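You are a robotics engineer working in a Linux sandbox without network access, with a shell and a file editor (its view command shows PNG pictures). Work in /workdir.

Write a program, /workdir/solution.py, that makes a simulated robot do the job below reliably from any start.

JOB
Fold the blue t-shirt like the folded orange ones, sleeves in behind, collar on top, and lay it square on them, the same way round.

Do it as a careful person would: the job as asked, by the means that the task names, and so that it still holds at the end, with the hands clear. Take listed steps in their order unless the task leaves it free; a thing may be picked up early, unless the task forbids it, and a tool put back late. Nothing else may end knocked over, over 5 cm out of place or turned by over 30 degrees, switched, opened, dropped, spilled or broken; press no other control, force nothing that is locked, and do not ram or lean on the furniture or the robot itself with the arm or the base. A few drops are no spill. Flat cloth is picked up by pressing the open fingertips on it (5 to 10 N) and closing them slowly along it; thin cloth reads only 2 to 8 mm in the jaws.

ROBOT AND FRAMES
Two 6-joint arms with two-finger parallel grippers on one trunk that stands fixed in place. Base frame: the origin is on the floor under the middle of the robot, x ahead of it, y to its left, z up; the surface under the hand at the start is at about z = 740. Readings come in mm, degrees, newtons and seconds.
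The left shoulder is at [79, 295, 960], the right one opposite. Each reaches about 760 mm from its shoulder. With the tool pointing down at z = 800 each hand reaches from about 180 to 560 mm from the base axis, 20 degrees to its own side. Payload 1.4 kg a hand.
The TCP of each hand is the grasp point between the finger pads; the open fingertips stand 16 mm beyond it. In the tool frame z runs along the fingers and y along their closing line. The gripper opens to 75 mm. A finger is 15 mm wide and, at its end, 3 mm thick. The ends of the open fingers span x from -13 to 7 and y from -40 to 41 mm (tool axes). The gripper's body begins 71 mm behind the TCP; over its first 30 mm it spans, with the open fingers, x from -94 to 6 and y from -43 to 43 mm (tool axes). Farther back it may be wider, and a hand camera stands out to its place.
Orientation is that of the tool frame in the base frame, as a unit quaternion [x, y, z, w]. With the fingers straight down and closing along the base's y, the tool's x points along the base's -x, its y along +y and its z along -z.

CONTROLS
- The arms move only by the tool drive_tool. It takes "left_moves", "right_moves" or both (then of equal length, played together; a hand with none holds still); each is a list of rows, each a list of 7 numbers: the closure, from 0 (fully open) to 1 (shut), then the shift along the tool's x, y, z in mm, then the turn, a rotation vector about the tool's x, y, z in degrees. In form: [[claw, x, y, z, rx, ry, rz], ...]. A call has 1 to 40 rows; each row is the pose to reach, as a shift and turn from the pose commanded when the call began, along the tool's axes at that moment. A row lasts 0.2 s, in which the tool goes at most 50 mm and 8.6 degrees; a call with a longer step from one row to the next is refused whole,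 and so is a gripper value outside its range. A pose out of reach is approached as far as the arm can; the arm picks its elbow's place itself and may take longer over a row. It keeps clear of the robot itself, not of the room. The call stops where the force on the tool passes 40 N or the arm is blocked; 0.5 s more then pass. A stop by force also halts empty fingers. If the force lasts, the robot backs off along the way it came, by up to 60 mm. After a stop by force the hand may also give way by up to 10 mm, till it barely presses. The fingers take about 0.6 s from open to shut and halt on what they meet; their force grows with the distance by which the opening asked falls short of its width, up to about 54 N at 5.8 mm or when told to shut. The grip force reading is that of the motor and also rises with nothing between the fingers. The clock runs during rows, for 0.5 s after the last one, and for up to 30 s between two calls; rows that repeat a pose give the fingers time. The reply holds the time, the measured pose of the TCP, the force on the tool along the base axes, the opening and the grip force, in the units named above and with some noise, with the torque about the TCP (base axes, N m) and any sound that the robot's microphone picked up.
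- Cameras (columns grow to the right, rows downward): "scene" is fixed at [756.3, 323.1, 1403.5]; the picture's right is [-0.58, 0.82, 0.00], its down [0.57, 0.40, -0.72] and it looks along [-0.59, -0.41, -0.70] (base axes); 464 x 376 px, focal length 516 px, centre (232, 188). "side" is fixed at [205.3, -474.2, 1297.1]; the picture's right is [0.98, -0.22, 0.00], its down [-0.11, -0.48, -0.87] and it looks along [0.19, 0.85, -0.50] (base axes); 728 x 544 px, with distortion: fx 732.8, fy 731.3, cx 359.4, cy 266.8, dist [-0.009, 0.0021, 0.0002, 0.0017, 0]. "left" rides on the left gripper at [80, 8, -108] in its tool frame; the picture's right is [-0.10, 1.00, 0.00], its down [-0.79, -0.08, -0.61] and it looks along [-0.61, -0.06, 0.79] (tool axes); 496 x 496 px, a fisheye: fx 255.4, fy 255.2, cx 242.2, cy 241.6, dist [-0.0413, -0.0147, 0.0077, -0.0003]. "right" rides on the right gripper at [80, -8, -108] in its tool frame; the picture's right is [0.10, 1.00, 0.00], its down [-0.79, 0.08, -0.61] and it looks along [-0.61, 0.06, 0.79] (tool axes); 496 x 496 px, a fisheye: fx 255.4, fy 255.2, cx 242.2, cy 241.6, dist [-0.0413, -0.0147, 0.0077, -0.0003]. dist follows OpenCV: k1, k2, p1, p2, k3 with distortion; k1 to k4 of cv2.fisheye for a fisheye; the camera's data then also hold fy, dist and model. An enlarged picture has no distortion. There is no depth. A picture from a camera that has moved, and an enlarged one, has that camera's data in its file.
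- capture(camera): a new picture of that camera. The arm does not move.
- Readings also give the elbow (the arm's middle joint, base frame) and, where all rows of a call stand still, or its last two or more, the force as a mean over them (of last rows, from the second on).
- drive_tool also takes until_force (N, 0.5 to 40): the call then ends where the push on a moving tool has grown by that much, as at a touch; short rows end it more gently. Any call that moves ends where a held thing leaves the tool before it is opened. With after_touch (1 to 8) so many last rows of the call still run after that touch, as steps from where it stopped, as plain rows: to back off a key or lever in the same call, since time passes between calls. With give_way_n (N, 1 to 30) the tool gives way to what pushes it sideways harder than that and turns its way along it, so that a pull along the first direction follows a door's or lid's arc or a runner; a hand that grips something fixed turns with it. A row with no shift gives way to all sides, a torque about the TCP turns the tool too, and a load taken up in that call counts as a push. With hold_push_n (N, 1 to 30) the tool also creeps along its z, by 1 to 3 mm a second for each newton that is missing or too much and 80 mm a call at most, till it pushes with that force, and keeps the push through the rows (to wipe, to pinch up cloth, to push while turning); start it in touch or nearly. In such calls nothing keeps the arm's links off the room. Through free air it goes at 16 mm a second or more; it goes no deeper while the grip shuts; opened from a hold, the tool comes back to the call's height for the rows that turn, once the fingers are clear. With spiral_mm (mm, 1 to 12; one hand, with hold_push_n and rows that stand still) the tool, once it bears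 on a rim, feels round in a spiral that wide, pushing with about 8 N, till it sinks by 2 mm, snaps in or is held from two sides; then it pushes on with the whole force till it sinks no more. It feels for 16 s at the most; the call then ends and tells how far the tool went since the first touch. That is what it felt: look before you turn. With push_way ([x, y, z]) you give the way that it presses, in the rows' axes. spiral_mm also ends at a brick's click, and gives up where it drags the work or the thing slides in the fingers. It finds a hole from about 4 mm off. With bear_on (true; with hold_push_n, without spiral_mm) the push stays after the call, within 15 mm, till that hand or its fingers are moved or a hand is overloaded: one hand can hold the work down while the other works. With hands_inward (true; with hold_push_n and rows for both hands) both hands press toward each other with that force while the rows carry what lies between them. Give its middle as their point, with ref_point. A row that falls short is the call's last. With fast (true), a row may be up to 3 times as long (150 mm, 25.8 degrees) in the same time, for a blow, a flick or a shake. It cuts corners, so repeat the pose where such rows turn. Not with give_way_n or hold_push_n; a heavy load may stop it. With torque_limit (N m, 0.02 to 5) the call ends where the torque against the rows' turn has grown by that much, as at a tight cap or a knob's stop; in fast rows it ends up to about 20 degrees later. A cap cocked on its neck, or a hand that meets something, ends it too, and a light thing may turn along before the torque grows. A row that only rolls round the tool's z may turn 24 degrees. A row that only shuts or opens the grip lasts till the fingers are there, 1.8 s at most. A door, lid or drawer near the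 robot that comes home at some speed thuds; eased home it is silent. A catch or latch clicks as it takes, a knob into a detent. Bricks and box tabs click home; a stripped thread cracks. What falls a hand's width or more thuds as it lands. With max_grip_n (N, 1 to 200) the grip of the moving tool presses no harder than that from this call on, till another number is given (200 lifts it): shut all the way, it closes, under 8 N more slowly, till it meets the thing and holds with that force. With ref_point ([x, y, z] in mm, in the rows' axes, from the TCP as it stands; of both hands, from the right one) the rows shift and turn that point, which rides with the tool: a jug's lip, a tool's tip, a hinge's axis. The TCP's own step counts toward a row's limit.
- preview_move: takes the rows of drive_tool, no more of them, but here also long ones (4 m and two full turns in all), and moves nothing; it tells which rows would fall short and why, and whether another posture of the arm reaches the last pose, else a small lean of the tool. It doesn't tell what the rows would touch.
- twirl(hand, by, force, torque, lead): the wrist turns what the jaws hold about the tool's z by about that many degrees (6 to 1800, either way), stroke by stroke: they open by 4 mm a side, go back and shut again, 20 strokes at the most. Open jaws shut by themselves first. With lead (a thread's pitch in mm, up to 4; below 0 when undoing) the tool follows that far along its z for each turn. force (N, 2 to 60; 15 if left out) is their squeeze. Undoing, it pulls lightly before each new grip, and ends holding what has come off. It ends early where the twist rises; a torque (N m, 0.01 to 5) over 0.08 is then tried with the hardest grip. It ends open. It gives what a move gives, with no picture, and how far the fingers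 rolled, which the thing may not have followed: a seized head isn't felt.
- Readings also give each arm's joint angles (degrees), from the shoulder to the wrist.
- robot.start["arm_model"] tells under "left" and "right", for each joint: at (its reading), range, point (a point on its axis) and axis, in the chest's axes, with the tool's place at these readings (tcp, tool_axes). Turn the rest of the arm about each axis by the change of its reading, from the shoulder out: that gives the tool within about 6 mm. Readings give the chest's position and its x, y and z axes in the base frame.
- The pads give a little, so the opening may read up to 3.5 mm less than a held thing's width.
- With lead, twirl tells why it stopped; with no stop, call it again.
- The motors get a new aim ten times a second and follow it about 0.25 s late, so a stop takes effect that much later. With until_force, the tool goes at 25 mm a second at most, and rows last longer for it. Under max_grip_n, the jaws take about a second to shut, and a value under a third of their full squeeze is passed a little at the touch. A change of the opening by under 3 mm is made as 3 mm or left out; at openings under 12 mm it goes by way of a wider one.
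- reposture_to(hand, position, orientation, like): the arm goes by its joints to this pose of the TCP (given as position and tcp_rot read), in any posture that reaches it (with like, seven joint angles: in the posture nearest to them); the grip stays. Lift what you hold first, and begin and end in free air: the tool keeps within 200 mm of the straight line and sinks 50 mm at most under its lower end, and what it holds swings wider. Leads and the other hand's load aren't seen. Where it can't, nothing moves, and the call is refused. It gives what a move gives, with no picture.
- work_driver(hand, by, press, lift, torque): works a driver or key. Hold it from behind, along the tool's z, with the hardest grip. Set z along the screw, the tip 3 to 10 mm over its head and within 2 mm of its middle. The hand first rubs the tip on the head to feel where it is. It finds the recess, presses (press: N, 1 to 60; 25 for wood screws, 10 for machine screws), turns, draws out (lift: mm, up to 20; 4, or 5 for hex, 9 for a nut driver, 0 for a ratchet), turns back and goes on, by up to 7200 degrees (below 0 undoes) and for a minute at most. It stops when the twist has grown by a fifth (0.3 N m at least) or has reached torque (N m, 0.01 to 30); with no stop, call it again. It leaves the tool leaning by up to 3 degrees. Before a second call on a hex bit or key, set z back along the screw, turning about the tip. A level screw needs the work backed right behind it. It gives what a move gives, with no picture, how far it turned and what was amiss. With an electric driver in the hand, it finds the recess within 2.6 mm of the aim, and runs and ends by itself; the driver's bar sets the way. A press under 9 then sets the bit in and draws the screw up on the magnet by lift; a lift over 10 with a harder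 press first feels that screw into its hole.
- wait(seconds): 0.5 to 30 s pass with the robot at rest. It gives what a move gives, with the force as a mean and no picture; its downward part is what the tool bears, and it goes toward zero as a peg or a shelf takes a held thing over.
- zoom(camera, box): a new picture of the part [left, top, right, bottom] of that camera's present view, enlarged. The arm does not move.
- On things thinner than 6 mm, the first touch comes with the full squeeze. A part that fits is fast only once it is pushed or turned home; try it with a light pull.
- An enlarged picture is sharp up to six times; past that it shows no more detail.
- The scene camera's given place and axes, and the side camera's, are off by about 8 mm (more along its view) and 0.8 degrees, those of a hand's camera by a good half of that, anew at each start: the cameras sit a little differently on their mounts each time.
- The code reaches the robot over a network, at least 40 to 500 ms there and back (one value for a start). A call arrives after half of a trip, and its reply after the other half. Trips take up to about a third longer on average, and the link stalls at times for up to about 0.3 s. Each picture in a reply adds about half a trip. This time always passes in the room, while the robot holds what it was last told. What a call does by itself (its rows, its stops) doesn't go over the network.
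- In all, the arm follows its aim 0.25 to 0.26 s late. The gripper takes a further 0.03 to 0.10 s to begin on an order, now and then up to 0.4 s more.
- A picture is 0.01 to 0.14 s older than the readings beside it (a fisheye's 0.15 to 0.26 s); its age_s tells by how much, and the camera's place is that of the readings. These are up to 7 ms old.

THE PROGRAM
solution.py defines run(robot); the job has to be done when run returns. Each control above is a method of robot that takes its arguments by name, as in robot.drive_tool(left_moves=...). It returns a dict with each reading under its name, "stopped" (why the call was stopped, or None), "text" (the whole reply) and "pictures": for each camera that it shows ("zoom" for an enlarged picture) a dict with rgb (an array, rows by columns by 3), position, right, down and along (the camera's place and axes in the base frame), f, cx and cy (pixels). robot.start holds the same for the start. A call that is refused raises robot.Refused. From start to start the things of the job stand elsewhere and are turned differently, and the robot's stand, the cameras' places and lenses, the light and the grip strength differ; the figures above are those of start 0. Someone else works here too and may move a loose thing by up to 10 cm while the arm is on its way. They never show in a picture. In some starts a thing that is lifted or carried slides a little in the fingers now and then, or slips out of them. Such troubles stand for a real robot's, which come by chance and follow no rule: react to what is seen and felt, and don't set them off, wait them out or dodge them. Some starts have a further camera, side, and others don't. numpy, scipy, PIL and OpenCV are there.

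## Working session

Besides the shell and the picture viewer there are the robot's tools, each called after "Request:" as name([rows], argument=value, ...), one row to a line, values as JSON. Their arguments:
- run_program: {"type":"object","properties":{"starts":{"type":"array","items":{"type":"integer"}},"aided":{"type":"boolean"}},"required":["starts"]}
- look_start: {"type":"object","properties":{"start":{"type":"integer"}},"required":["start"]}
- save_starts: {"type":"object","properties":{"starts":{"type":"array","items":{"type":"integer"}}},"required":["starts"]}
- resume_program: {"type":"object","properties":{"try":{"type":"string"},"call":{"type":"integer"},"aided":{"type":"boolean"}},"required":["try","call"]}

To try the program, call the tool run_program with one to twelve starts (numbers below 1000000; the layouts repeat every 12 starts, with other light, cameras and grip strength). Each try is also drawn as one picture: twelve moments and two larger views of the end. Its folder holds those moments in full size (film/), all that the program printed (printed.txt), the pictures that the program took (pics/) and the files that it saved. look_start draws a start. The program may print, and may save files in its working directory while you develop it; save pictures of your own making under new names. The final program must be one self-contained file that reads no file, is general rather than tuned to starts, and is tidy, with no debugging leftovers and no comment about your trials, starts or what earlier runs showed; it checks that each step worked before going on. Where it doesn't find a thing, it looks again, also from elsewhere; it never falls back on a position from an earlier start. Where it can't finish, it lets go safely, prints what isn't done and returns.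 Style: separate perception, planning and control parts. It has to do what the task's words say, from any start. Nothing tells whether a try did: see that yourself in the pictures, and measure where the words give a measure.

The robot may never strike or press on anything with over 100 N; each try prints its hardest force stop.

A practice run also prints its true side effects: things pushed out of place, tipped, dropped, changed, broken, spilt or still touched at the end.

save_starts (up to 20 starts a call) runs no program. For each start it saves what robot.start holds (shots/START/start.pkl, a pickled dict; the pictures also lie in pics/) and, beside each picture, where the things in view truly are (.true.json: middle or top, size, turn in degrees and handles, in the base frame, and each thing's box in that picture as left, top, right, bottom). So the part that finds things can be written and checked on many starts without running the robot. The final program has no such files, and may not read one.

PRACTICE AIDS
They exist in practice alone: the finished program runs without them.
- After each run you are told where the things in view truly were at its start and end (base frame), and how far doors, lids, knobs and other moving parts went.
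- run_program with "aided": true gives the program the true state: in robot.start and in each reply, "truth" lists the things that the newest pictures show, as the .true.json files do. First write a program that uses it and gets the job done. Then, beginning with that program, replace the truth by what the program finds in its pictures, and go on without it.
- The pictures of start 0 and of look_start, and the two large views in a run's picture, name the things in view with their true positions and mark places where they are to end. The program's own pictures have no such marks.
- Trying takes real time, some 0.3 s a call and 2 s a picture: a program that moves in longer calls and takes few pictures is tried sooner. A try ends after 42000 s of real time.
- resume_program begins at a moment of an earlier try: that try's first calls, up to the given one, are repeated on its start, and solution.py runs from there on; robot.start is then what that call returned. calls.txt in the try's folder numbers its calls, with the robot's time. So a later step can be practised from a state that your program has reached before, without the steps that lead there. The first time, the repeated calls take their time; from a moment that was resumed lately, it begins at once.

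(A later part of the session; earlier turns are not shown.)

```bash
cd /workdir; sed -n 330,600p src/f_steps.py; cat src/g_control.py
```

```text
        spans = self._spans(gap, np.arange(-60.0, 61, 5), 20)
        costs, travels = self._lay_costs(spans, trail, hold.hang, lambda hand, place: (
            (spans.angle + 90, spans.angle - 90) if hold.lengthwise else [outward(hand, place)]),
            {"fold": 20.0, "hem": 25.0}.get(hold.kind, 55.0), hold.stroke)
        sequels = self._sequels(hold, spans, trail)
        reaches = np.array([extra + self._pinch_costs(after, *(after.angle + np.c_[-play:play + 1:30])) for after, play, extra in sequels])
        costs += (0.3 if hold.kind == "outline" else 1.0) * reaches.min(0)

        def closeness(i):
            """What it costs besides that the arms come close to each other in the next pinch."""
            if hold.collar:
                middle = spans.pick(i).moved(trail * (HEM_FOLD - GRIP)).middle
                return min(self.halving_cost(middle, spans.angle[i] + 90 * SIDE[hold.collar]), TOWING_COST)
            if len(sequels) == 1:
                return 0.0
            return min(cheapest(reaches[:, i] - reaches[:, i].min(), lambda k: self._pinch_cost(sequels[k][0].pick(i), sequels[k][1]) / 3, 3)[1], 4.0)

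        index, cost = cheapest(costs, closeness, 1500 if hold.collar else 100)
        return Lay(spans.pick(index), travels[index], cost)

    def _pinch_cost(self, span, play):
        """The cost of both hands pinching at this span, with some room for the cloth lying a little elsewhere."""
        return np.mean([min(self.space.together([span.place(hand, off) for hand in HANDS], [span.angle] * 2, play)[0], 12)
                        for off in (-18, 18)])

    def spreading(self, lie, holds, start):
        """The best of these holds that is in reach, the poses that pinch it, and its lay."""
        holds = [either for hold in holds for either in (hold, hold.swapped())]
        costs = [hold.cost + self.handicap(hold) for hold in holds]
        plan = functools.lru_cache(None)(lambda i: self._hanging(holds[i], lie.survey.face_up, start))
        index, cost = cheapest(costs, lambda i: plan(i)[0] / 5, 400) if holds else (0, np.inf)
        return plan(index)[1] if cost < np.inf else None

    def _hanging(self, hold, face_up, start):
        """The effort of taking this hold and of laying the shirt down from it, and the plan for that."""
        span, play = Span.between(*hold.spots), {"fold": 20, "seam": 40}.get(hold.kind, 60)
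        if abs(wrap(span.angle)) > 125 or not self.space.together(hold.spots, hold.closings, play)[1]:
            return np.inf, None
        hold = replace(hold, collar=hold.upper_hand if hold.kind == "fold" and face_up else None)
        lay = self.lay(hold, max(span.gap + 8, hold.slack * (290 if hold.kind == "hem" else 400)), hold.trail(face_up))
        turn = wrap(lay.span.angle - span.angle)
        wishes = [outward(hand, lay.span.place(hand, min(lay.travel / 2, 0))) for hand in HANDS]
        if hold.lengthwise:
            wishes = [wish + wrap(lay.span.angle + 90 - wish, 180) for wish in wishes]
        effort, poses = self.space.together(hold.spots, hold.closings, play, np.array(wishes) - turn)
        if not poses:
            return np.inf, None
        limit = 105 if hold.lengthwise else np.interp(span.gap, [150, 250], [25, 50])
        yaws = [natural_yaw(hand, lay.span.place(hand), poses[hand][YAW] + turn, 130) - lay.span.angle for hand in HANDS]
        lay.span = replace(lay.span, yaws=yaws, limit=limit)
        route = Route(self.space, start)
        add_pinch(route, poses, hold.width)
        add_hanging(route, lay, hold.hang + 70)
        add_spreading(route, lay, hold)
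        if hold.collar:
            effort += 3 * np.clip(lay.cost - min(self.fold_costs[self.collar_hand]) - 1, 0, 4)
        return effort + abs(turn) / 90 if route.possible() else np.inf, (hold, poses, lay)

    def widened(self, lay, hold, gap, start):
        """The lay anew for a shirt that has been pulled out to `gap`; a slacker one if the arms have no room for that."""
        for slack, limit in itertools.product((0, 20, 50), (lay.span.limit, lay.span.limit / 2)):
            found = self.lay(hold, gap - slack, np.sign(lay.travel))
            found.span = replace(found.span, yaws=lay.span.yaws, limit=limit)
            route = Route(self.space, start)
            add_spreading(route, found, hold)
            if route.possible():
                break
        return found

    def fetching(self, survey):
        """The hand that best reaches a corner of the outline, and its pose there."""
        options = [(cost - corner.sharpness / 60, hand, pose) for corner in survey.corners() for hand in HANDS
                   for stance in [self.space.stance(hand, corner.tip + 32 * corner.inward, bearing(corner.inward) + 90, 60)]
                   for cost, pose in zip(stance.costs[:1], stance.poses)]
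        if not options:
            raise Unreachable("the shirt is out of reach")
        return min(options, key=lambda option: option[0])[1:]

    def tucking(self, spots, body):
        """The poses that pinch the second long fold, and which way of their span the body lies."""
        ways = [self.space.together(spots[order] + GRIP * body, [bearing(body)] * 2, 20, slide=GRIP * body)
                for order in ([0, 1], [1, 0]) if abs(wrap(Span.between(*spots[order]).angle)) < 110]
        _, poses = min(ways, key=lambda way: way[0])
        if not poses:
            raise Unreachable("the second long fold is out of reach")
        return poses, np.sign(body @ heading(Span.held_by(poses).angle))

    def halving_cost(self, middle, up):
        """The cost of pinching across a strip at `middle`, with some room for it lying a little elsewhere."""
        def cost(place):
            return across_cost(self.space.calibration, *15 * np.round(place / 15), 5 * round(wrap(up) / 5))

        if cost(middle) == np.inf:
            return np.inf
        return np.mean([min(cost(middle + 15 * heading(up + turn)), 10) for turn in (0, 90, 180, 270)])

    def halving(self, span, width, start):
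        """The poses that pinch across the strip at this span, and its lay; nothing if that is out of reach."""
        for poses in across_pinches(self.space, span):
            lay = self.packet_lay(Span.held_by(poses), width)
            route = Route(self.space, start)
            add_pinch(route, poses, WIDE)
            add_halving(route, lay)
            if route.possible():
                return poses, lay
        return None

    def packet_lay(self, held, width):
        """Where to lay the shirt that hangs by its middle, so that both hands can take it to the pile from there."""
        spans = self._spans(held.gap + TAUT, np.arange(-100.0, 101, 5), 20)
        spans = replace(spans, yaws=held.yaws, tilts=held.tilts, toes=halving_toes(held))
        yaws = dict(zip(HANDS, held.yaws))
        costs, travels = self._lay_costs(spans, 1, HALF_HANG, lambda hand, place: [
            natural_yaw(hand, place, spans.angle + yaws[hand], spans.limit)])
        for hand in HANDS:
            off = wrap(spans.angle + yaws[hand] - outward(hand, spans.place(hand)))
            costs += (np.maximum(abs(off) - spans.limit, 0) / 25) ** 2 + 14 * overhang(self.table, spans.place(hand, -NARROW), 28)
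        costs += overreach(spans, travels)
        packets = Rectangle(spans.moved(HALF_HANG - FOLDED_LENGTH / 2).middle, spans.angle, FOLDED_LENGTH, width)
        costs += 5 * overhang(self.table, packets.corners(), 0).sum(0)
        near = np.nonzero(costs < costs.min() + 8)[0]
        folds = spans.pick(near)
        crowded = Space(self.space.calibration, replace(self.berth, length=self.berth.length + 40, width=self.berth.width + 40))
        costs = (costs[near] + np.minimum(self._inward_cost(folds, 0, 10, -GRIP - 15), 8)
                 + (wrap(folds.angle - self.berth.angle) / 60) ** 2 + crowding(packets.pick(near), self.berth, 50))

        def tightness(index):
            poses = folds.pick(index).poses(self.space, 15)
            pickup, _ = across_pinch(crowded, replace(folds.pick(index).moved(-5), gap=held.gap), scoop=True)
            return max(8 - self.space.margins(np.array([poses[hand] for hand in HANDS])).min(), 0) ** 2 / 16 + min(pickup, 8)

        index, cost = cheapest(costs, tightness, 400)
        return Lay(folds.pick(index), travels[near[index]], cost)

    def _hitch_cost(self, hand, hitch, way):
        return np.maximum(*(self.reach(hand, 0).cost(hitch + out * heading(way), way + 90, way - 90) for out in (0, GRIP)))

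    def _inward_cost(self, spans, height, *aheads):
        """The cost of both hands standing at the spans, and ahead of them, with their fingers sloping toward each other."""
        return sum(np.max([self.reach(hand, height).cost(spans.place(hand, ahead), spans.angle - 90 * SIDE[hand],
                                                   spans.angle - 70 * SIDE[hand]) for ahead in aheads], 0) for hand in HANDS)

    def stacking_cost(self, piles):
        """The cost of laying the folded shirt on a pile that stands there."""
        spans = Span(piles.point(FOLDED_LENGTH / 2 - HALF_HANG, 0), piles.angle, ACROSS_GAP + TAUT)
        return np.sqrt(overreach(spans, HALF_HANG)) + np.minimum(
            self._inward_cost(spans, PILE_HEIGHT + 15, 0, -NARROW)
            + self._inward_cost(spans, PILE_HEIGHT + HALF_HANG + 25, HALF_HANG + 5), 5)

    def _return_cost(self, pile, movers):
        """Nothing if one of these movers brings the pile home with ease, even from a little farther off."""
        pile, cost = replace(pile, centre=pile.centre + 12 * unit(pile.centre - self.pile_home.centre)), np.inf
        for mover in movers:
            cost = cost if cost < 8 else min(cost, mover.homing(pile, self.pile_home)[0])
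        return 0.6 * max(cost - 4, 0)

    def _shoves(self, goal_cost, garment, way_back):
        """The pushes that leave the bare pile well placed, and where one of the movers `way_back` can bring it home from."""
        plans = [mover.plan(self.space.pile, goal_cost, garment, lambda end: self._return_cost(end, way_back))
                 for mover in (self.two_pushes, self.one_drag)]
        return min(plans, key=lambda plan: plan[0])[1]

    def clearing(self, garment):
        """The pushes that take the pile from where the shirt is best spread, if it is much in the way."""
        free = Planner(Space(self.space.calibration), None).home
        if self.home.cost < free.cost + CROWDING_COST:
            return []
        return self._shoves(lambda piles: 4 * np.sqrt(crowding(piles, swept(free.span, 1, free.travel + 90), 10)), garment,
                            (self.one_drag, self.one_push))

    def berthing(self, garment):
        """The pushes to where both hands reach over the pile, even if it ends a little off."""
        def cost(piles):
            return 2 * sum(self.stacking_cost(replace(piles, centre=piles.point(8, 8 * side), angle=piles.angle + 5 * side))
                           for side in (1, -1))

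        pile, way_back = self.space.pile, (self.one_push, self.two_pushes)
        if self.stacking_cost(pile) < STACKING_COST and self._return_cost(pile, way_back) < RETURN_COST:
            return []
        return self._shoves(cost, garment, way_back)

    def squaring(self, slip):
        """The drag that takes the pile's upper shirt back by as much as it has slipped, in the pile's axes."""
        pile = self.space.pile
        dragger = min((dragger for dragger in DRAGGERS if not dragger.ahead), key=lambda dragger: dragger.cost + dragger.tilt / 100
                      + pushing_reach(self.space.calibration, dragger).cost([pile.centre, pile.point(*-2 * slip)], 0.0).sum())
        return Shove(pile, 0, dragger, 0.0, bearing(-slip), 0.0, norm(slip) - 6)

    def homing(self, garment):
        """The pushes that bring the pile home. With no garment beside it, the shirt lies on it, and it is not dragged."""
        movers = (self.two_pushes, self.one_drag) if garment else (self.two_pushes,)
        return min((mover.homing(self.space.pile, self.pile_home, garment) for mover in movers), key=lambda plan: plan[0])[1]

    def berth(self):
        """Where the pile will stand once both hands reach over it; the far end of their reach is left for the shirt."""
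        pile, spans = self.space.pile, self._spans(0.0, np.arange(-60.0, 61, 15), 20)
        packets = Rectangle(spans.middle, spans.angle, pile.length + 40, pile.width + 40)
        costs = (self.stacking_cost(packets) + 2 * overhang(self.table, packets.corners(), -15).sum(0) + crowding(packets, pile)
                 - norm(packets.centre - pile.centre) / 300)
        shoves = self.berthing(packets.pick(costs.argmin()))
        return shoves[-1].goal if shoves else self.space.pile

    def stacking(self, fold):
        """The poses that pinch the folded shirt at this fold."""
        poses = next(across_pinches(self.space, fold, scoop=True), None)
        if not poses:
            raise Unreachable("the folded shirt is out of reach")
        return poses

    def pile_lay(self, packet, held):
        """The lay that brings the shirt, pinched at this span, square onto the pile; and how far it hangs."""
        pile, along = self.space.pile, packet.local(held.middle)[0]
        span = replace(held, middle=pile.point(along + 5, 0), angle=pile.angle, floor=PILE_HEIGHT)
        hang = packet.length / 2 - along
        return Lay(span.moved(wider=TAUT), hang + 5, 0.0), hang

    def haul(self, garment, edges, next_cost):
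        """The straight tow along the table, by one of these edges, that leaves the garment best for the next step."""
        options = []
        for turn in edges:
            box = leading_with(garment, turn)
            arm = box.length / 2 - GRIP
            hitch = box.point(arm, 0)
            off, distance = (a.ravel() for a in np.meshgrid(np.arange(-90.0, 91, 7.5), np.arange(30.0, 451, 30)))
            costs = distance / 300 + (off / 60) ** 2
            for share in (0.5, 1.0):
                end = hitch + share * distance[:, None] * heading(box.angle + off)
                way = trailed(box.angle, box.angle + off, share * distance, box)
                moved = Rectangle(end - arm * heading(way), way, box.length, box.width)
                costs += crowding(moved, self.space.pile) / 2 + 2 * overhang(self.table, moved.corners(), 0).sum(0)
            costs += np.maximum(35 - self.space.pile.outside(end + 70 * heading(way)), 0) / 6
            for hand in HANDS:
                reach = (self._hitch_cost(hand, hitch[None], box.angle)
                         + self.reach(hand, 12).cost(end + 55 * heading(way), *(way + np.array([[60], [90], [120], [-60], [-90], [-120]]))))
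                index, cost = cheapest(costs + reach, lambda i: next_cost(leading_with(moved.pick(i), -turn)))
                options.append((cost, hand, hitch, box.angle, off[index], distance[index], box))
        cost, hand, hitch, way, off, distance, box = min(options, key=lambda option: option[0])
        if cost == np.inf:
            raise Unreachable("the shirt cannot be drawn to where both hands reach it")
        return self._tow(hand, [(hitch + run * heading(way + off), 16.0, trailed(way, way + off, run, box))
                                for run in (distance + GRIP / 2) * np.array([0, 0.1, 0.4, 0.7, 1])])

    def _tow(self, hand, stops):
        (hitch, _, way), (end, _, last_way) = stops[0], stops[-1]
        wish = outward(hand, (hitch + end) / 2) - wrap(last_way - way) / 2
        stance = self.space.stance(hand, hitch, way, 20, wish + wrap(way + 90 - wish, 180), -GRIP * heading(way))
        if not len(stance.costs):
            raise Unreachable("the edge of the shirt is out of reach")
        return Tow(hand, stance.poses[0], stops)


# ======================================================================================
# Control: the arms and their cameras
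# ======================================================================================

MAX_ROWS, MAX_CALL_TURN, PLAIN_SHIFT, PLAIN_TURN = 40, 160.0, 49.5, 8.5
THICKEST = 30.0  # jaws that stand wider than this hold no cloth


class Stopped(Failure):
    """A move did not run to its end."""


class Arms:
    """Plays rows of true poses on the robot, and takes pictures with the hands' cameras."""

    def __init__(self, robot, calibration):
        self.robot, self.calibration = robot, calibration
        self.space = Space(calibration)
        self.reply = robot.start
        self.aims = [self._read_frame(hand) for hand in HANDS]
        self.take_bearings()

    def _read_frame(self, hand):
        return (np.array(self.reply[hand + "_position"], float),
                Rotation.from_quat(self.reply[hand + "_tcp_rot"]).as_matrix())

    def _read_joints(self, hand):
        return np.delete(np.array(self.reply[hand + "_joint angles"], float), 2)

    def pose(self, hand):
        return self.calibration.true_pose(hand, self._read_joints(hand))

    def opening(self, hand):
        return self.reply[hand + "_grip_width"]

    def holds_cloth(self, hand):
        return 1.2 < self.opening(hand) < THICKEST

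    def take_bearings(self):
        """Go on from where the hands truly are."""
        widths = np.array([min(self.opening(hand), OPENING) for hand in HANDS])
        self.row = Row(np.array([self.pose(hand) for hand in HANDS]), widths * (widths > THICKEST), np.zeros(2))

    def picture(self, hand, box=None):
        if box is None:
            data = self.robot.capture(camera=hand)["pictures"][hand]
        else:
            data = self.robot.zoom(camera=hand, box=box)["pictures"]["zoom"]
        return self.calibration.locate(Picture(hand, data, self._read_joints(hand)))

    @contextlib.contextmanager
    def route(self, rise=0.0):
        """A route from where the hands are, to be filled with legs; it is played, higher by `rise`, as the block ends."""
        route = Route(self.space, self.row)
        yield route
        self.play([replace(row, poses=lifted(row.poses, rise)) for row in route.rows()])

    def open_jaws(self):
        self.reply = self.robot.drive_tool(left_moves=[[0.0] * 7] * 3, right_moves=[[0.0] * 7] * 3)
        self.take_bearings()

    def _aims(self, row):
        """The TCP frames to command so that the soft arms truly stand and push as the row says."""
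        aims = []
        for hand, pose, push in zip(HANDS, row.poses, row.pushes):
            joints = joints_for(hand, pose)
            tip, axes = tool_frame(hand, self.calibration.readings_for(hand, joints) + yielding(hand, joints, push))
            aims.append((tip - FINGERTIP * axes[:, 2], axes))
        return aims

    def play(self, rows):
        while rows:
            moves, aims, fast = ([], []), self.aims, False
            for row in rows[:MAX_ROWS]:
                ahead = self._aims(row)
                turns = [turn_between(old[1], new[1]) for old, new in zip(self.aims, ahead)]
                if norm(np.array(turns)).max() > MAX_CALL_TURN:
                    break
                for i, (place, axes) in enumerate(ahead):
                    origin, frame = self.aims[i]
                    fast |= norm(place - aims[i][0]) > PLAIN_SHIFT or norm(turn_between(aims[i][1], axes)) > PLAIN_TURN
                    moves[i].append(np.r_[1 - row.widths[i] / OPENING, frame.T @ (place - origin), turns[i]].tolist())
                aims = ahead
            self._drive(moves, bool(fast), aims, rows[len(moves[0]) - 1])
            rows = rows[len(moves[0]):]

    def _drive(self, moves, fast, aims, last):
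        preview = self.robot.preview_move(left_moves=moves[0], right_moves=moves[1])["text"]
        if "fall short" in preview:
            raise Unreachable(preview)
        self.reply = self.robot.drive_tool(left_moves=moves[0], right_moves=moves[1], fast=fast)
        self.aims, self.row = aims, last
        if self.reply["stopped"] or "out of reach" in self.reply["text"]:
            self.aims = [self._read_frame(hand) for hand in HANDS]
            self.take_bearings()
            raise Stopped(self.reply["stopped"] or "a hand fell short")
```

```bash
cd /workdir; cat src/c_survey.py; cat dev/trial.py
```

```text
# ======================================================================================
# Perception: garments seen from above
# ======================================================================================

CELL, OUTLINE_STEP = 2.5, 4.0
PILE_HEIGHT = 41.0
# Heights above the table between which a garment's edge is widest.
FLAT, FOLDED, PILED, STACKED = (5.0,), (6.0, 14.0), (12.0, 32.0), (PILE_HEIGHT + 6.0, PILE_HEIGHT + 14.0)
CROWN = 8.0  # by so much its top is higher than that


def resample(loop, step):
    """Points at even steps along a closed outline."""
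    loop = np.vstack([loop, loop[:1]])
    length = np.r_[0.0, np.cumsum(norm(np.diff(loop, axis=0)))]
    places = np.linspace(0, length[-1], max(int(length[-1] / step), 8), endpoint=False)
    return np.stack([np.interp(places, length, loop[:, k]) for k in range(2)], 1)


def polygon_area(loop):
    return 0.5 * (left_of(loop) * np.roll(loop, -1, 0)).sum()


def shadow_lines(brightness, cloth):
    """Where the cloth on a map is clearly darker than the cloth around it."""
    def mean(radius):
        return (ndimage.gaussian_filter(np.log1p(brightness) * cloth, radius / CELL)
                / np.maximum(ndimage.gaussian_filter(1.0 * cloth, radius / CELL), 1e-3))

    return cloth & (mean(1.6) < mean(12.0) - 0.1)


class Shape:
    """A patch on a grid that tells how far any point lies outside it; negative inside."""

    def __init__(self, grid, mask):
        self.grid = grid
        self.distance = grid.cell * np.where(mask, 0.5 - ndimage.distance_transform_edt(mask),
                                             ndimage.distance_transform_edt(~mask) - 0.5)

    def outside(self, points):
        cells = self.grid.to_cells(np.reshape(points, (-1, 2)))
        found = ndimage.map_coordinates(self.distance, cells.T[::-1], order=1, mode="nearest")
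        return found.reshape(np.shape(points)[:-1])

    def stretch(self, point, way):
        """From where to where the line through `point` runs over the patch; nothing if it misses."""
        steps = np.arange(-650.0, 650.0)
        inside = steps[self.outside(point + steps[:, None] * way) < 0]
        return inside[[0, -1]] if len(inside) else np.zeros(2)


@dataclass
class Corner:
    """A place where the cloth's outline juts out."""
    index: int
    tip: np.ndarray
    inward: np.ndarray
    sharpness: float


class Survey:
    """What several pictures together show of the garment of one colour."""

    def __init__(self, pictures, table, colour, heights):
        self.table, corners = table, table.corners()
        self.grid = grid = Grid(np.maximum(corners.min(0) - 60, [-250, -1100]),
                                np.minimum(corners.max(0) + 60, [1100, 1100]), CELL)
        covered, bare, yellow = np.zeros((3, *grid.shape))
        self.shadows = []
        for picture in pictures:
            cloth = colour(picture)
            printed = picture.print_on(cloth)
            cloth = ndimage.binary_fill_holes(shrink(grow(picture.to_blurred_edge(cloth) | printed, 3), 3))
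            hidden = from_border(grow(shrink(picture.robot() & ~cloth, 2) | shrink(picture.white() & ~grow(cloth, 3), 4), 5))
            for height in heights:
                pixels = grid.pixels(picture, TABLE_Z + height)
                covered += sample(cloth, pixels) > 0.5
                bare += sample(~cloth & ~hidden, pixels) > 0.5
            pixels = grid.pixels(picture, TABLE_Z + heights[-1] + CROWN)
            yellow += sample(printed, pixels) > 0.5
            plain = sample(shrink(cloth, 2) & ~grow(printed, 3), pixels) > 0.9
            self.shadows.append(grid.points[shadow_lines(sample(picture.brightness, pixels), plain)])
        mask = (covered > 0) & (bare == 0) & (table.outside(grid.points) < (0 if heights == PILED else 50))
        self._describe(ndimage.binary_fill_holes(largest_patch(grow(shrink(mask, 1), 1))), yellow > 0)
        self.cut_off = (grow(self.mask, 2) & (covered + bare == 0)).sum() > 20

    def _describe(self, mask, yellow):
        self.mask, printed = mask, mask & yellow
        self.area, self.print_area = mask.sum() * CELL ** 2, printed.sum() * CELL ** 2
        self.print_centre = self.grid.points[printed].mean(0) if printed.any() else None
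        self.found = self.area > 8000
        if self.found:
            outline = self.grid.to_world(outer_contour(mask))
            outline = resample(ndimage.gaussian_filter1d(outline, 1.0, axis=0, mode="wrap"), OUTLINE_STEP)
            self.outline = outline if polygon_area(outline) > 0 else outline[::-1]
            self.centre = self.grid.points[mask].mean(0)
            self.shape = Shape(self.grid, mask)

    @property
    def face_up(self):
        return self.print_area > 500

    @property
    def plumpness(self):
        """One for a large round patch; little for a sliver of the floor beside the table, or a garment seen aslant."""
        return np.pi * self.shape.distance.min() ** 2 / max(self.area, 35e3)

    def borne(self, points):
        """Whether these points are over the table; beyond its edge cloth droops, and its outline tells nothing."""
        return self.table.outside(points) < -3

    def corners(self, span=10):
        ahead = unit(np.roll(self.outline, -span, 0) - self.outline)
        behind = unit(self.outline - np.roll(self.outline, span, 0))
        turn = np.degrees(np.arctan2((left_of(behind) * ahead).sum(1), (behind * ahead).sum(1)))
        peaks = (turn > 30) & (turn == ndimage.maximum_filter1d(turn, 2 * span - 3, mode="wrap"))
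        return [Corner(i, self.outline[i], unit(ahead[i] - behind[i]), turn[i]) for i in np.nonzero(peaks)[0]]

    def crease_area(self, seam):
        """The area of the dark lines well inside the outline and away from this seam, in the view that has least."""
        return CELL ** 2 * min(np.sum((self.shape.outside(dark) < -14) & (norm(dark - seam) > 75)) for dark in self.shadows)

    def box(self, up):
        """The rectangle that follows the outline most closely, its length running toward `up`."""
        rough, borne = Rectangle.around(self.outline).facing(up), self.borne(self.outline)
        x = least_squares(lambda x: Rectangle(x[:2], *x[2:]).outside(self.outline) * np.where(borne, 1.0, 0.05),
                          np.r_[rough.centre, rough.angle, rough.length - 5, rough.width - 5],
                          loss="soft_l1", f_scale=3.0).x
        return Rectangle(x[:2], *x[2:])

    def frame(self, up):
        """That rectangle, drawn out to the tips of the collar."""
        box = self.box(up)
        low, high = -box.length / 2, box.local(self.outline)[:, 0].max()
        return Rectangle(box.point((low + high) / 2, 0), box.angle, high - low, box.width)

    def bounds(self, box):
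        """How far the outline reaches in the axes of the box: backward and to the right, then ahead and to the left."""
        return np.percentile(box.local(self.outline), [1, 99], axis=0)
"""dev wrapper: runs the job with logs, drawings and saved states"""
from dbg import *
import sol,glob
from sol import *
from kit import mine
def mosaic(pictures,centre,z,half=380,cell=1.5):
    g=Grid(centre-half,centre+half,cell);best=np.full(g.shape,-1e9);im=np.zeros((*g.shape,3),np.float32)
    for p in pictures:
        px=g.pixels(p,z);ok=sample(~grow(shrink(p.robot(),2),4),px)>.9
        w=np.where(ok,-norm(g.points-p.position[:2])*(1 if p.fisheye is not None else .3),-1e8);u=w>best;im[u]=sample(p.rgb,px)[u];best[u]=w[u]
    im=np.clip(im*1.25,0,255).astype(np.uint8)[...,::-1].transpose(1,0,2)[::-1,::-1].copy()
    return im,lambda P:np.round(g.shape[0]-1-g.to_cells(np.asarray(P)[...,:2])[...,::-1]).astype(np.int32)
def slim(p): return dict(hand=p.hand,joints=p.joints,rgb=cv2.imencode(".jpg",np.clip(p.rgb,0,255).astype(np.uint8),[cv2.IMWRITE_JPEG_QUALITY,96,cv2.IMWRITE_JPEG_SAMPLING_FACTOR,cv2.IMWRITE_JPEG_SAMPLING_FACTOR_444])[1],cx=p.centre[0],cy=p.centre[1],f=p.focal[0],fy=p.focal[1],dist=p.fisheye,model='fisheye' if p.fisheye is not None else '',position=p.position,axes=p.axes)
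def fat(d):
    if d['rgb'].ndim<3: d={**d,'rgb':cv2.imdecode(d['rgb'],1)}
    p=Picture(d['hand'],d,d['joints']);p.position,p.axes=d['position'],d['axes'];return p
def f0(x): return np.round(x).astype(int).tolist()
def rect(r): return f'c{f0(r.centre)} a{r.angle:.1f} L{r.length:.0f} W{r.width:.0f}'
class View:
    "the newest top view, drawn on as plans are made"
    im=None
    @classmethod
    def save(c):
        if c.im is not None: cv2.imwrite(c.name,c.im)
    @classmethod
    def poly(c,P,col=(0,0,255),closed=True):
        if c.im is not None: cv2.polylines(c.im,[c.T(P)],closed,col,1);c.save()
    @classmethod
    def mark(c,p,t='',col=(0,255,0)):
        if c.im is not None: q=tuple(c.T(p).tolist());cv2.circle(c.im,q,3,col,-1);cv2.putText(c.im,t,(q[0]+5,q[1]-3),0,.45,col,1);c.save()
    @classmethod
    def text(c,t):
        if c.im is not None: c.line+=16;cv2.putText(c.im,t,(4,c.line),0,.5,(0,0,0),3);cv2.putText(c.im,t,(4,c.line),0,.5,(255,255,255),1);c.save()
_Survey=sol.Survey
class Survey(_Survey):
    def __init__(s,pictures,*a): super().__init__(pictures,*a);s.pictures=pictures
sol.Survey=Survey
def wrapfn(owner,name,after):
    old=getattr(owner,name)
    def new(*a,**k): t=time.time();r=old(*a,**k);after(r,*a,**k);return r
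    setattr(owner,name,new)
def said(*a): log('>>',*a)
def _lie(r,s,survey,laid):
    said('lie score',round(s.spread.score),'origin',f0(s.spread.origin),'angle',round(s.spread.angle),'wings',round(s.wing(1),2),round(s.wing(-1),2),'face',survey.face_up);View.poly(s.spread.on_table(SHIRT));View.text(f'fit {s.spread.score:.0f}')
wrapfn(sol.Lie,'__init__',_lie)
def _spreading(r,s,lie,holds,start):
    if not r: return said('NO HOLD')
    holds=sorted(holds,key=lambda h:h.cost);h,poses,lay=r;col=h.collar;said('HOLD',h.kind,round(h.cost,1),'rank',[x.cost for x in holds].index(h.cost),'up',round(float(h.upright),1),[s.collar_hand[0]],'gap',round(norm(h.spots[0]-h.spots[1])),'slack',h.slack,'lay',f0(lay.span.middle),lay.span.angle,round(lay.travel),round(lay.cost,1),col,'| first',[(x.kind,round(float(x.cost),1)) for x in holds[:5]]);View.text(f'{h.kind} {h.cost:.1f} {col or ""} {lay.travel:.0f}')
wrapfn(sol.Planner,'spreading',_spreading)
wrapfn(sol.Planner,'packet_lay',lambda r,*a:said('packet lay',f0(r.span.middle),r.span.angle,round(r.travel),round(r.cost,1),f0(r.span.yaws)))

wrapfn(_Survey,'box',lambda r,s,up:(said('box',rect(r),'ragged',round(r.outside(s.outline).max()),round(r.outside(s.outline).min())),View.poly(r.corners(),(0,255,255)),View.text(rect(r))))
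wrapfn(_Survey,'frame',lambda r,s,up:said('frame',rect(r)))
wrapfn(sol.Planner,'pile_lay',lambda r,*a:said('pile lay',f0(r[0].span.middle),round(float(r[0].span.angle)),round(r[0].span.gap),round(r[1])))
def prof(S,B): return [round(np.ptp(S.shape.stretch(B.point(a*B.length,0),left_of(B.along)))) for a in(-.42,-.2,0,.2,.38)]
def _flaw(name):
    def f(r,S,B,*a): said(name,round(float(r),2),'w',prof(S,B),'bounds',f0(S.bounds(B)),'out',round(B.outside(S.outline).max()),'fill',round(S.area/np.ptp(S.bounds(B),axis=0).prod(),2),'print',f0(B.local(S.print_centre)),'crease',round(S.crease_area(B.point(B.length/2,0))));View.text(f'{name} {r:.2f}')
    wrapfn(sol,name,f)
for n in('strip_flaw','packet_flaw','stack_flaw'): _flaw(n)
class Trial(Job):
    def __init__(s,robot):
        super().__init__(robot);s.robot=robot;s.k=0;s.step='start'
    def survey(s,poses,colour,heights):
        S=super().survey(poses,colour,heights);s.k+=1;b=blue(s.robot.truth);tag=f'{s.k:02d}_{s.step}_{colour.__name__}'
        pickle.dump(dict(pictures=[slim(p) for p in S.pictures],table=s.calibration.table,heights=heights,truth=s.robot.truth,pile=s.space.pile,laid=s.laid,yaw=bearing(mine(s.calibration,[1,0,0])),call=s.robot.n),open(f'look_{tag}.pkl','wb'))
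        small=heights!=FLAT and s.step!='halve'
        View.im,View.T=mosaic(S.pictures,S.centre if S.found else np.array([450,0.]),TABLE_Z+heights[-1],*((200,.8) if small else (375,1.5)));View.name=f'top_{tag}.png';View.line=0;View.text(f's{start_no()} {tag}')
        if S.found: View.poly(S.outline,(255,255,255))
        if colour is Picture.blue:
            if s.space.pile: View.poly(s.space.pile.corners(),(0,128,255))
            if b and 'own_corners' in b:
                for p,n in zip(b['own_corners']+[b['neck']],['H0','H1','S0','S1','N']): View.mark(mine(s.calibration,p),n,(0,255,255))
        said('LOOK',tag,'area',int(S.area),'print',int(S.print_area),'cut',S.cut_off,'centre',f0(S.centre) if S.found else None,{k:v for k,v in (b or {}).items() if k in('lies_open','top_z')+(() if heights==FLAT else('corners',))})
        if heights not in(FLAT,FOLDED): said('truth',[(t['name'][:8],f0(mine(s.calibration,t['centre'])),t.get('yaw'),t.get('tilt')) for t in s.robot.seen if 'shirt' in t['name']])
        return S
    def pinch(s,poses,*a):
        for h,p in poses.items(): View.mark(p,h[0].upper())
        try: super().pinch(poses,*a)
        finally: said('pinch',*[(h[0],f0(p[[0,1,3,4]]),'err',f0((s.arms.pose(h)-p)[:3]),s.arms.opening(h)) for h,p in poses.items()])
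    def pull_taut(s,span,height): r=super().pull_taut(span,height);said('taut',round(span.gap),'->',round(r));return r
    def tow(s,t):
        said('tow',t.hand,[(f0(p),round(h),round(float(w))) for p,h,w in t.stops]);View.poly(np.array([p for p,_,_ in t.stops]),(0,255,0),False);super().tow(t)
    def shove(s,t):
        said('shove',t.pusher,'from',rect(s.space.pile),'to',rect(t.end),'goal',rect(t.goal),f0(t.poses[0]),f0(t.poses[-1]));View.poly(t.poses,(0,255,0),False);super().shove(t)
    def look_at_pile(s,*a): super().look_at_pile(*a);said('pile',rect(s.space.pile),'slip',f0(s.slip))
    def set_down(s): said('SET DOWN',traceback.format_exc(limit=-2));super().set_down()
    def store(s,name):
        d={k:v for k,v in s.__dict__.items() if k not in('arms','robot','planner','space','store')};d.update(aims=s.arms.aims,row=s.arms.row,pile=s.space.pile,next=name)
        pickle.dump(d,open(f'state_{s.robot.n:03d}_{name}.pkl','wb'))
def stepper(name):
    def step(s,*a):
        if not a or name=='spread': s.store(name)
        s.step=name;said('STEP',name,'call',s.robot.n,'t',s.arms.reply['time_s']);return getattr(Job,name)(s,*a)
    step.__name__=name;setattr(Trial,name,step)
for n in ('fetch','spread','tuck','halve','stack','inspect','restore'): stepper(n)
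class Timeout(BaseException): pass
def trial(robot,state=None,limit=7200,cls=None):
    robot=Spy(robot)
    if state: robot.start={**robot.start,'pictures':pickle.load(open('/workdir/shots/0/start.pkl','rb'))['pictures']}
    job=(cls or Trial)(robot);sol.print=lambda *a:said('PRINT',*a);t0=time.time();store=job.store
    def timed(name):
        store(name)
        if time.time()-t0>limit*(1 if len(glob.glob(os.getcwd().split('_start')[0]+'_start*/done.txt'))<10 else .7) and name in('spread','fetch'): raise Timeout
    job.store=timed
    try:
        if state:
            d=pickle.load(open(f'/workdir/runs/{state}.pkl','rb'));job.calibration=job.arms.calibration=job.space.calibration=d.pop('calibration')
            job.arms.aims,job.arms.row,job.space.pile,first=(d.pop(k) for k in('aims','row','pile','next'));job.__dict__.update(d);job.laid=job.laid if hasattr(job.laid,'ends') else None;job.pile_home=job.pile_home or job.space.pile;job.planner=Planner(job.space,job.pile_home);robot.n=int(state.split('state_')[1][:3])
            job.go_on(getattr(job,first))
        else: job.do()
        said('DONE',job.undone,job.pile_astray)
    except Timeout: said('TIMEOUT')
    except Exception: said('FAILED',traceback.format_exc())
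    open('done.txt','w');said('END',robot.truth);print(open('log.txt').read().count('STEP'),'steps',[l for l in open('log.txt') if l.startswith('>> ') and l[3:7] in('DONE','TIME','FAIL')])
_rows=sol.Route.rows
def rows(s):
    try: return _rows(s)
    except Unreachable:
        least,P=s._bend();m=s.space.margins(P);m[~np.array(s.slack).any((1,2))]=9;k,j=np.unravel_index(m.argmin(),m.shape)
        t=f"NO ROOM point {k}/{len(P)} {[h+n for h in 'LR' for n in ('1','2','3','4','5','6','body','below')][j] if j<16 else 'arms'} {least:.1f} {f0(P[k])} from {f0(P[0])} to {f0(P[-1])}"
        (said if 'runs' in os.getcwd() else print)(t);raise
sol.Route.rows=rows
_add_lay=sol.add_lay
def add_lay(route,span,travel,hang,rest,*a,**k):
    if span.toes is not None: said('lay start',[f0(p) for p in span.moved(travel).poses(route.space,hang).values()],'held',f0(span.tilts),'toes',f0(span.toes),'skews',f0(span.skews),'end',[f0(p) for p in span.poses(route.space,rest).values()])
    _add_lay(route,span,travel,hang,rest,*a,**k)
sol.add_lay=add_lay
```

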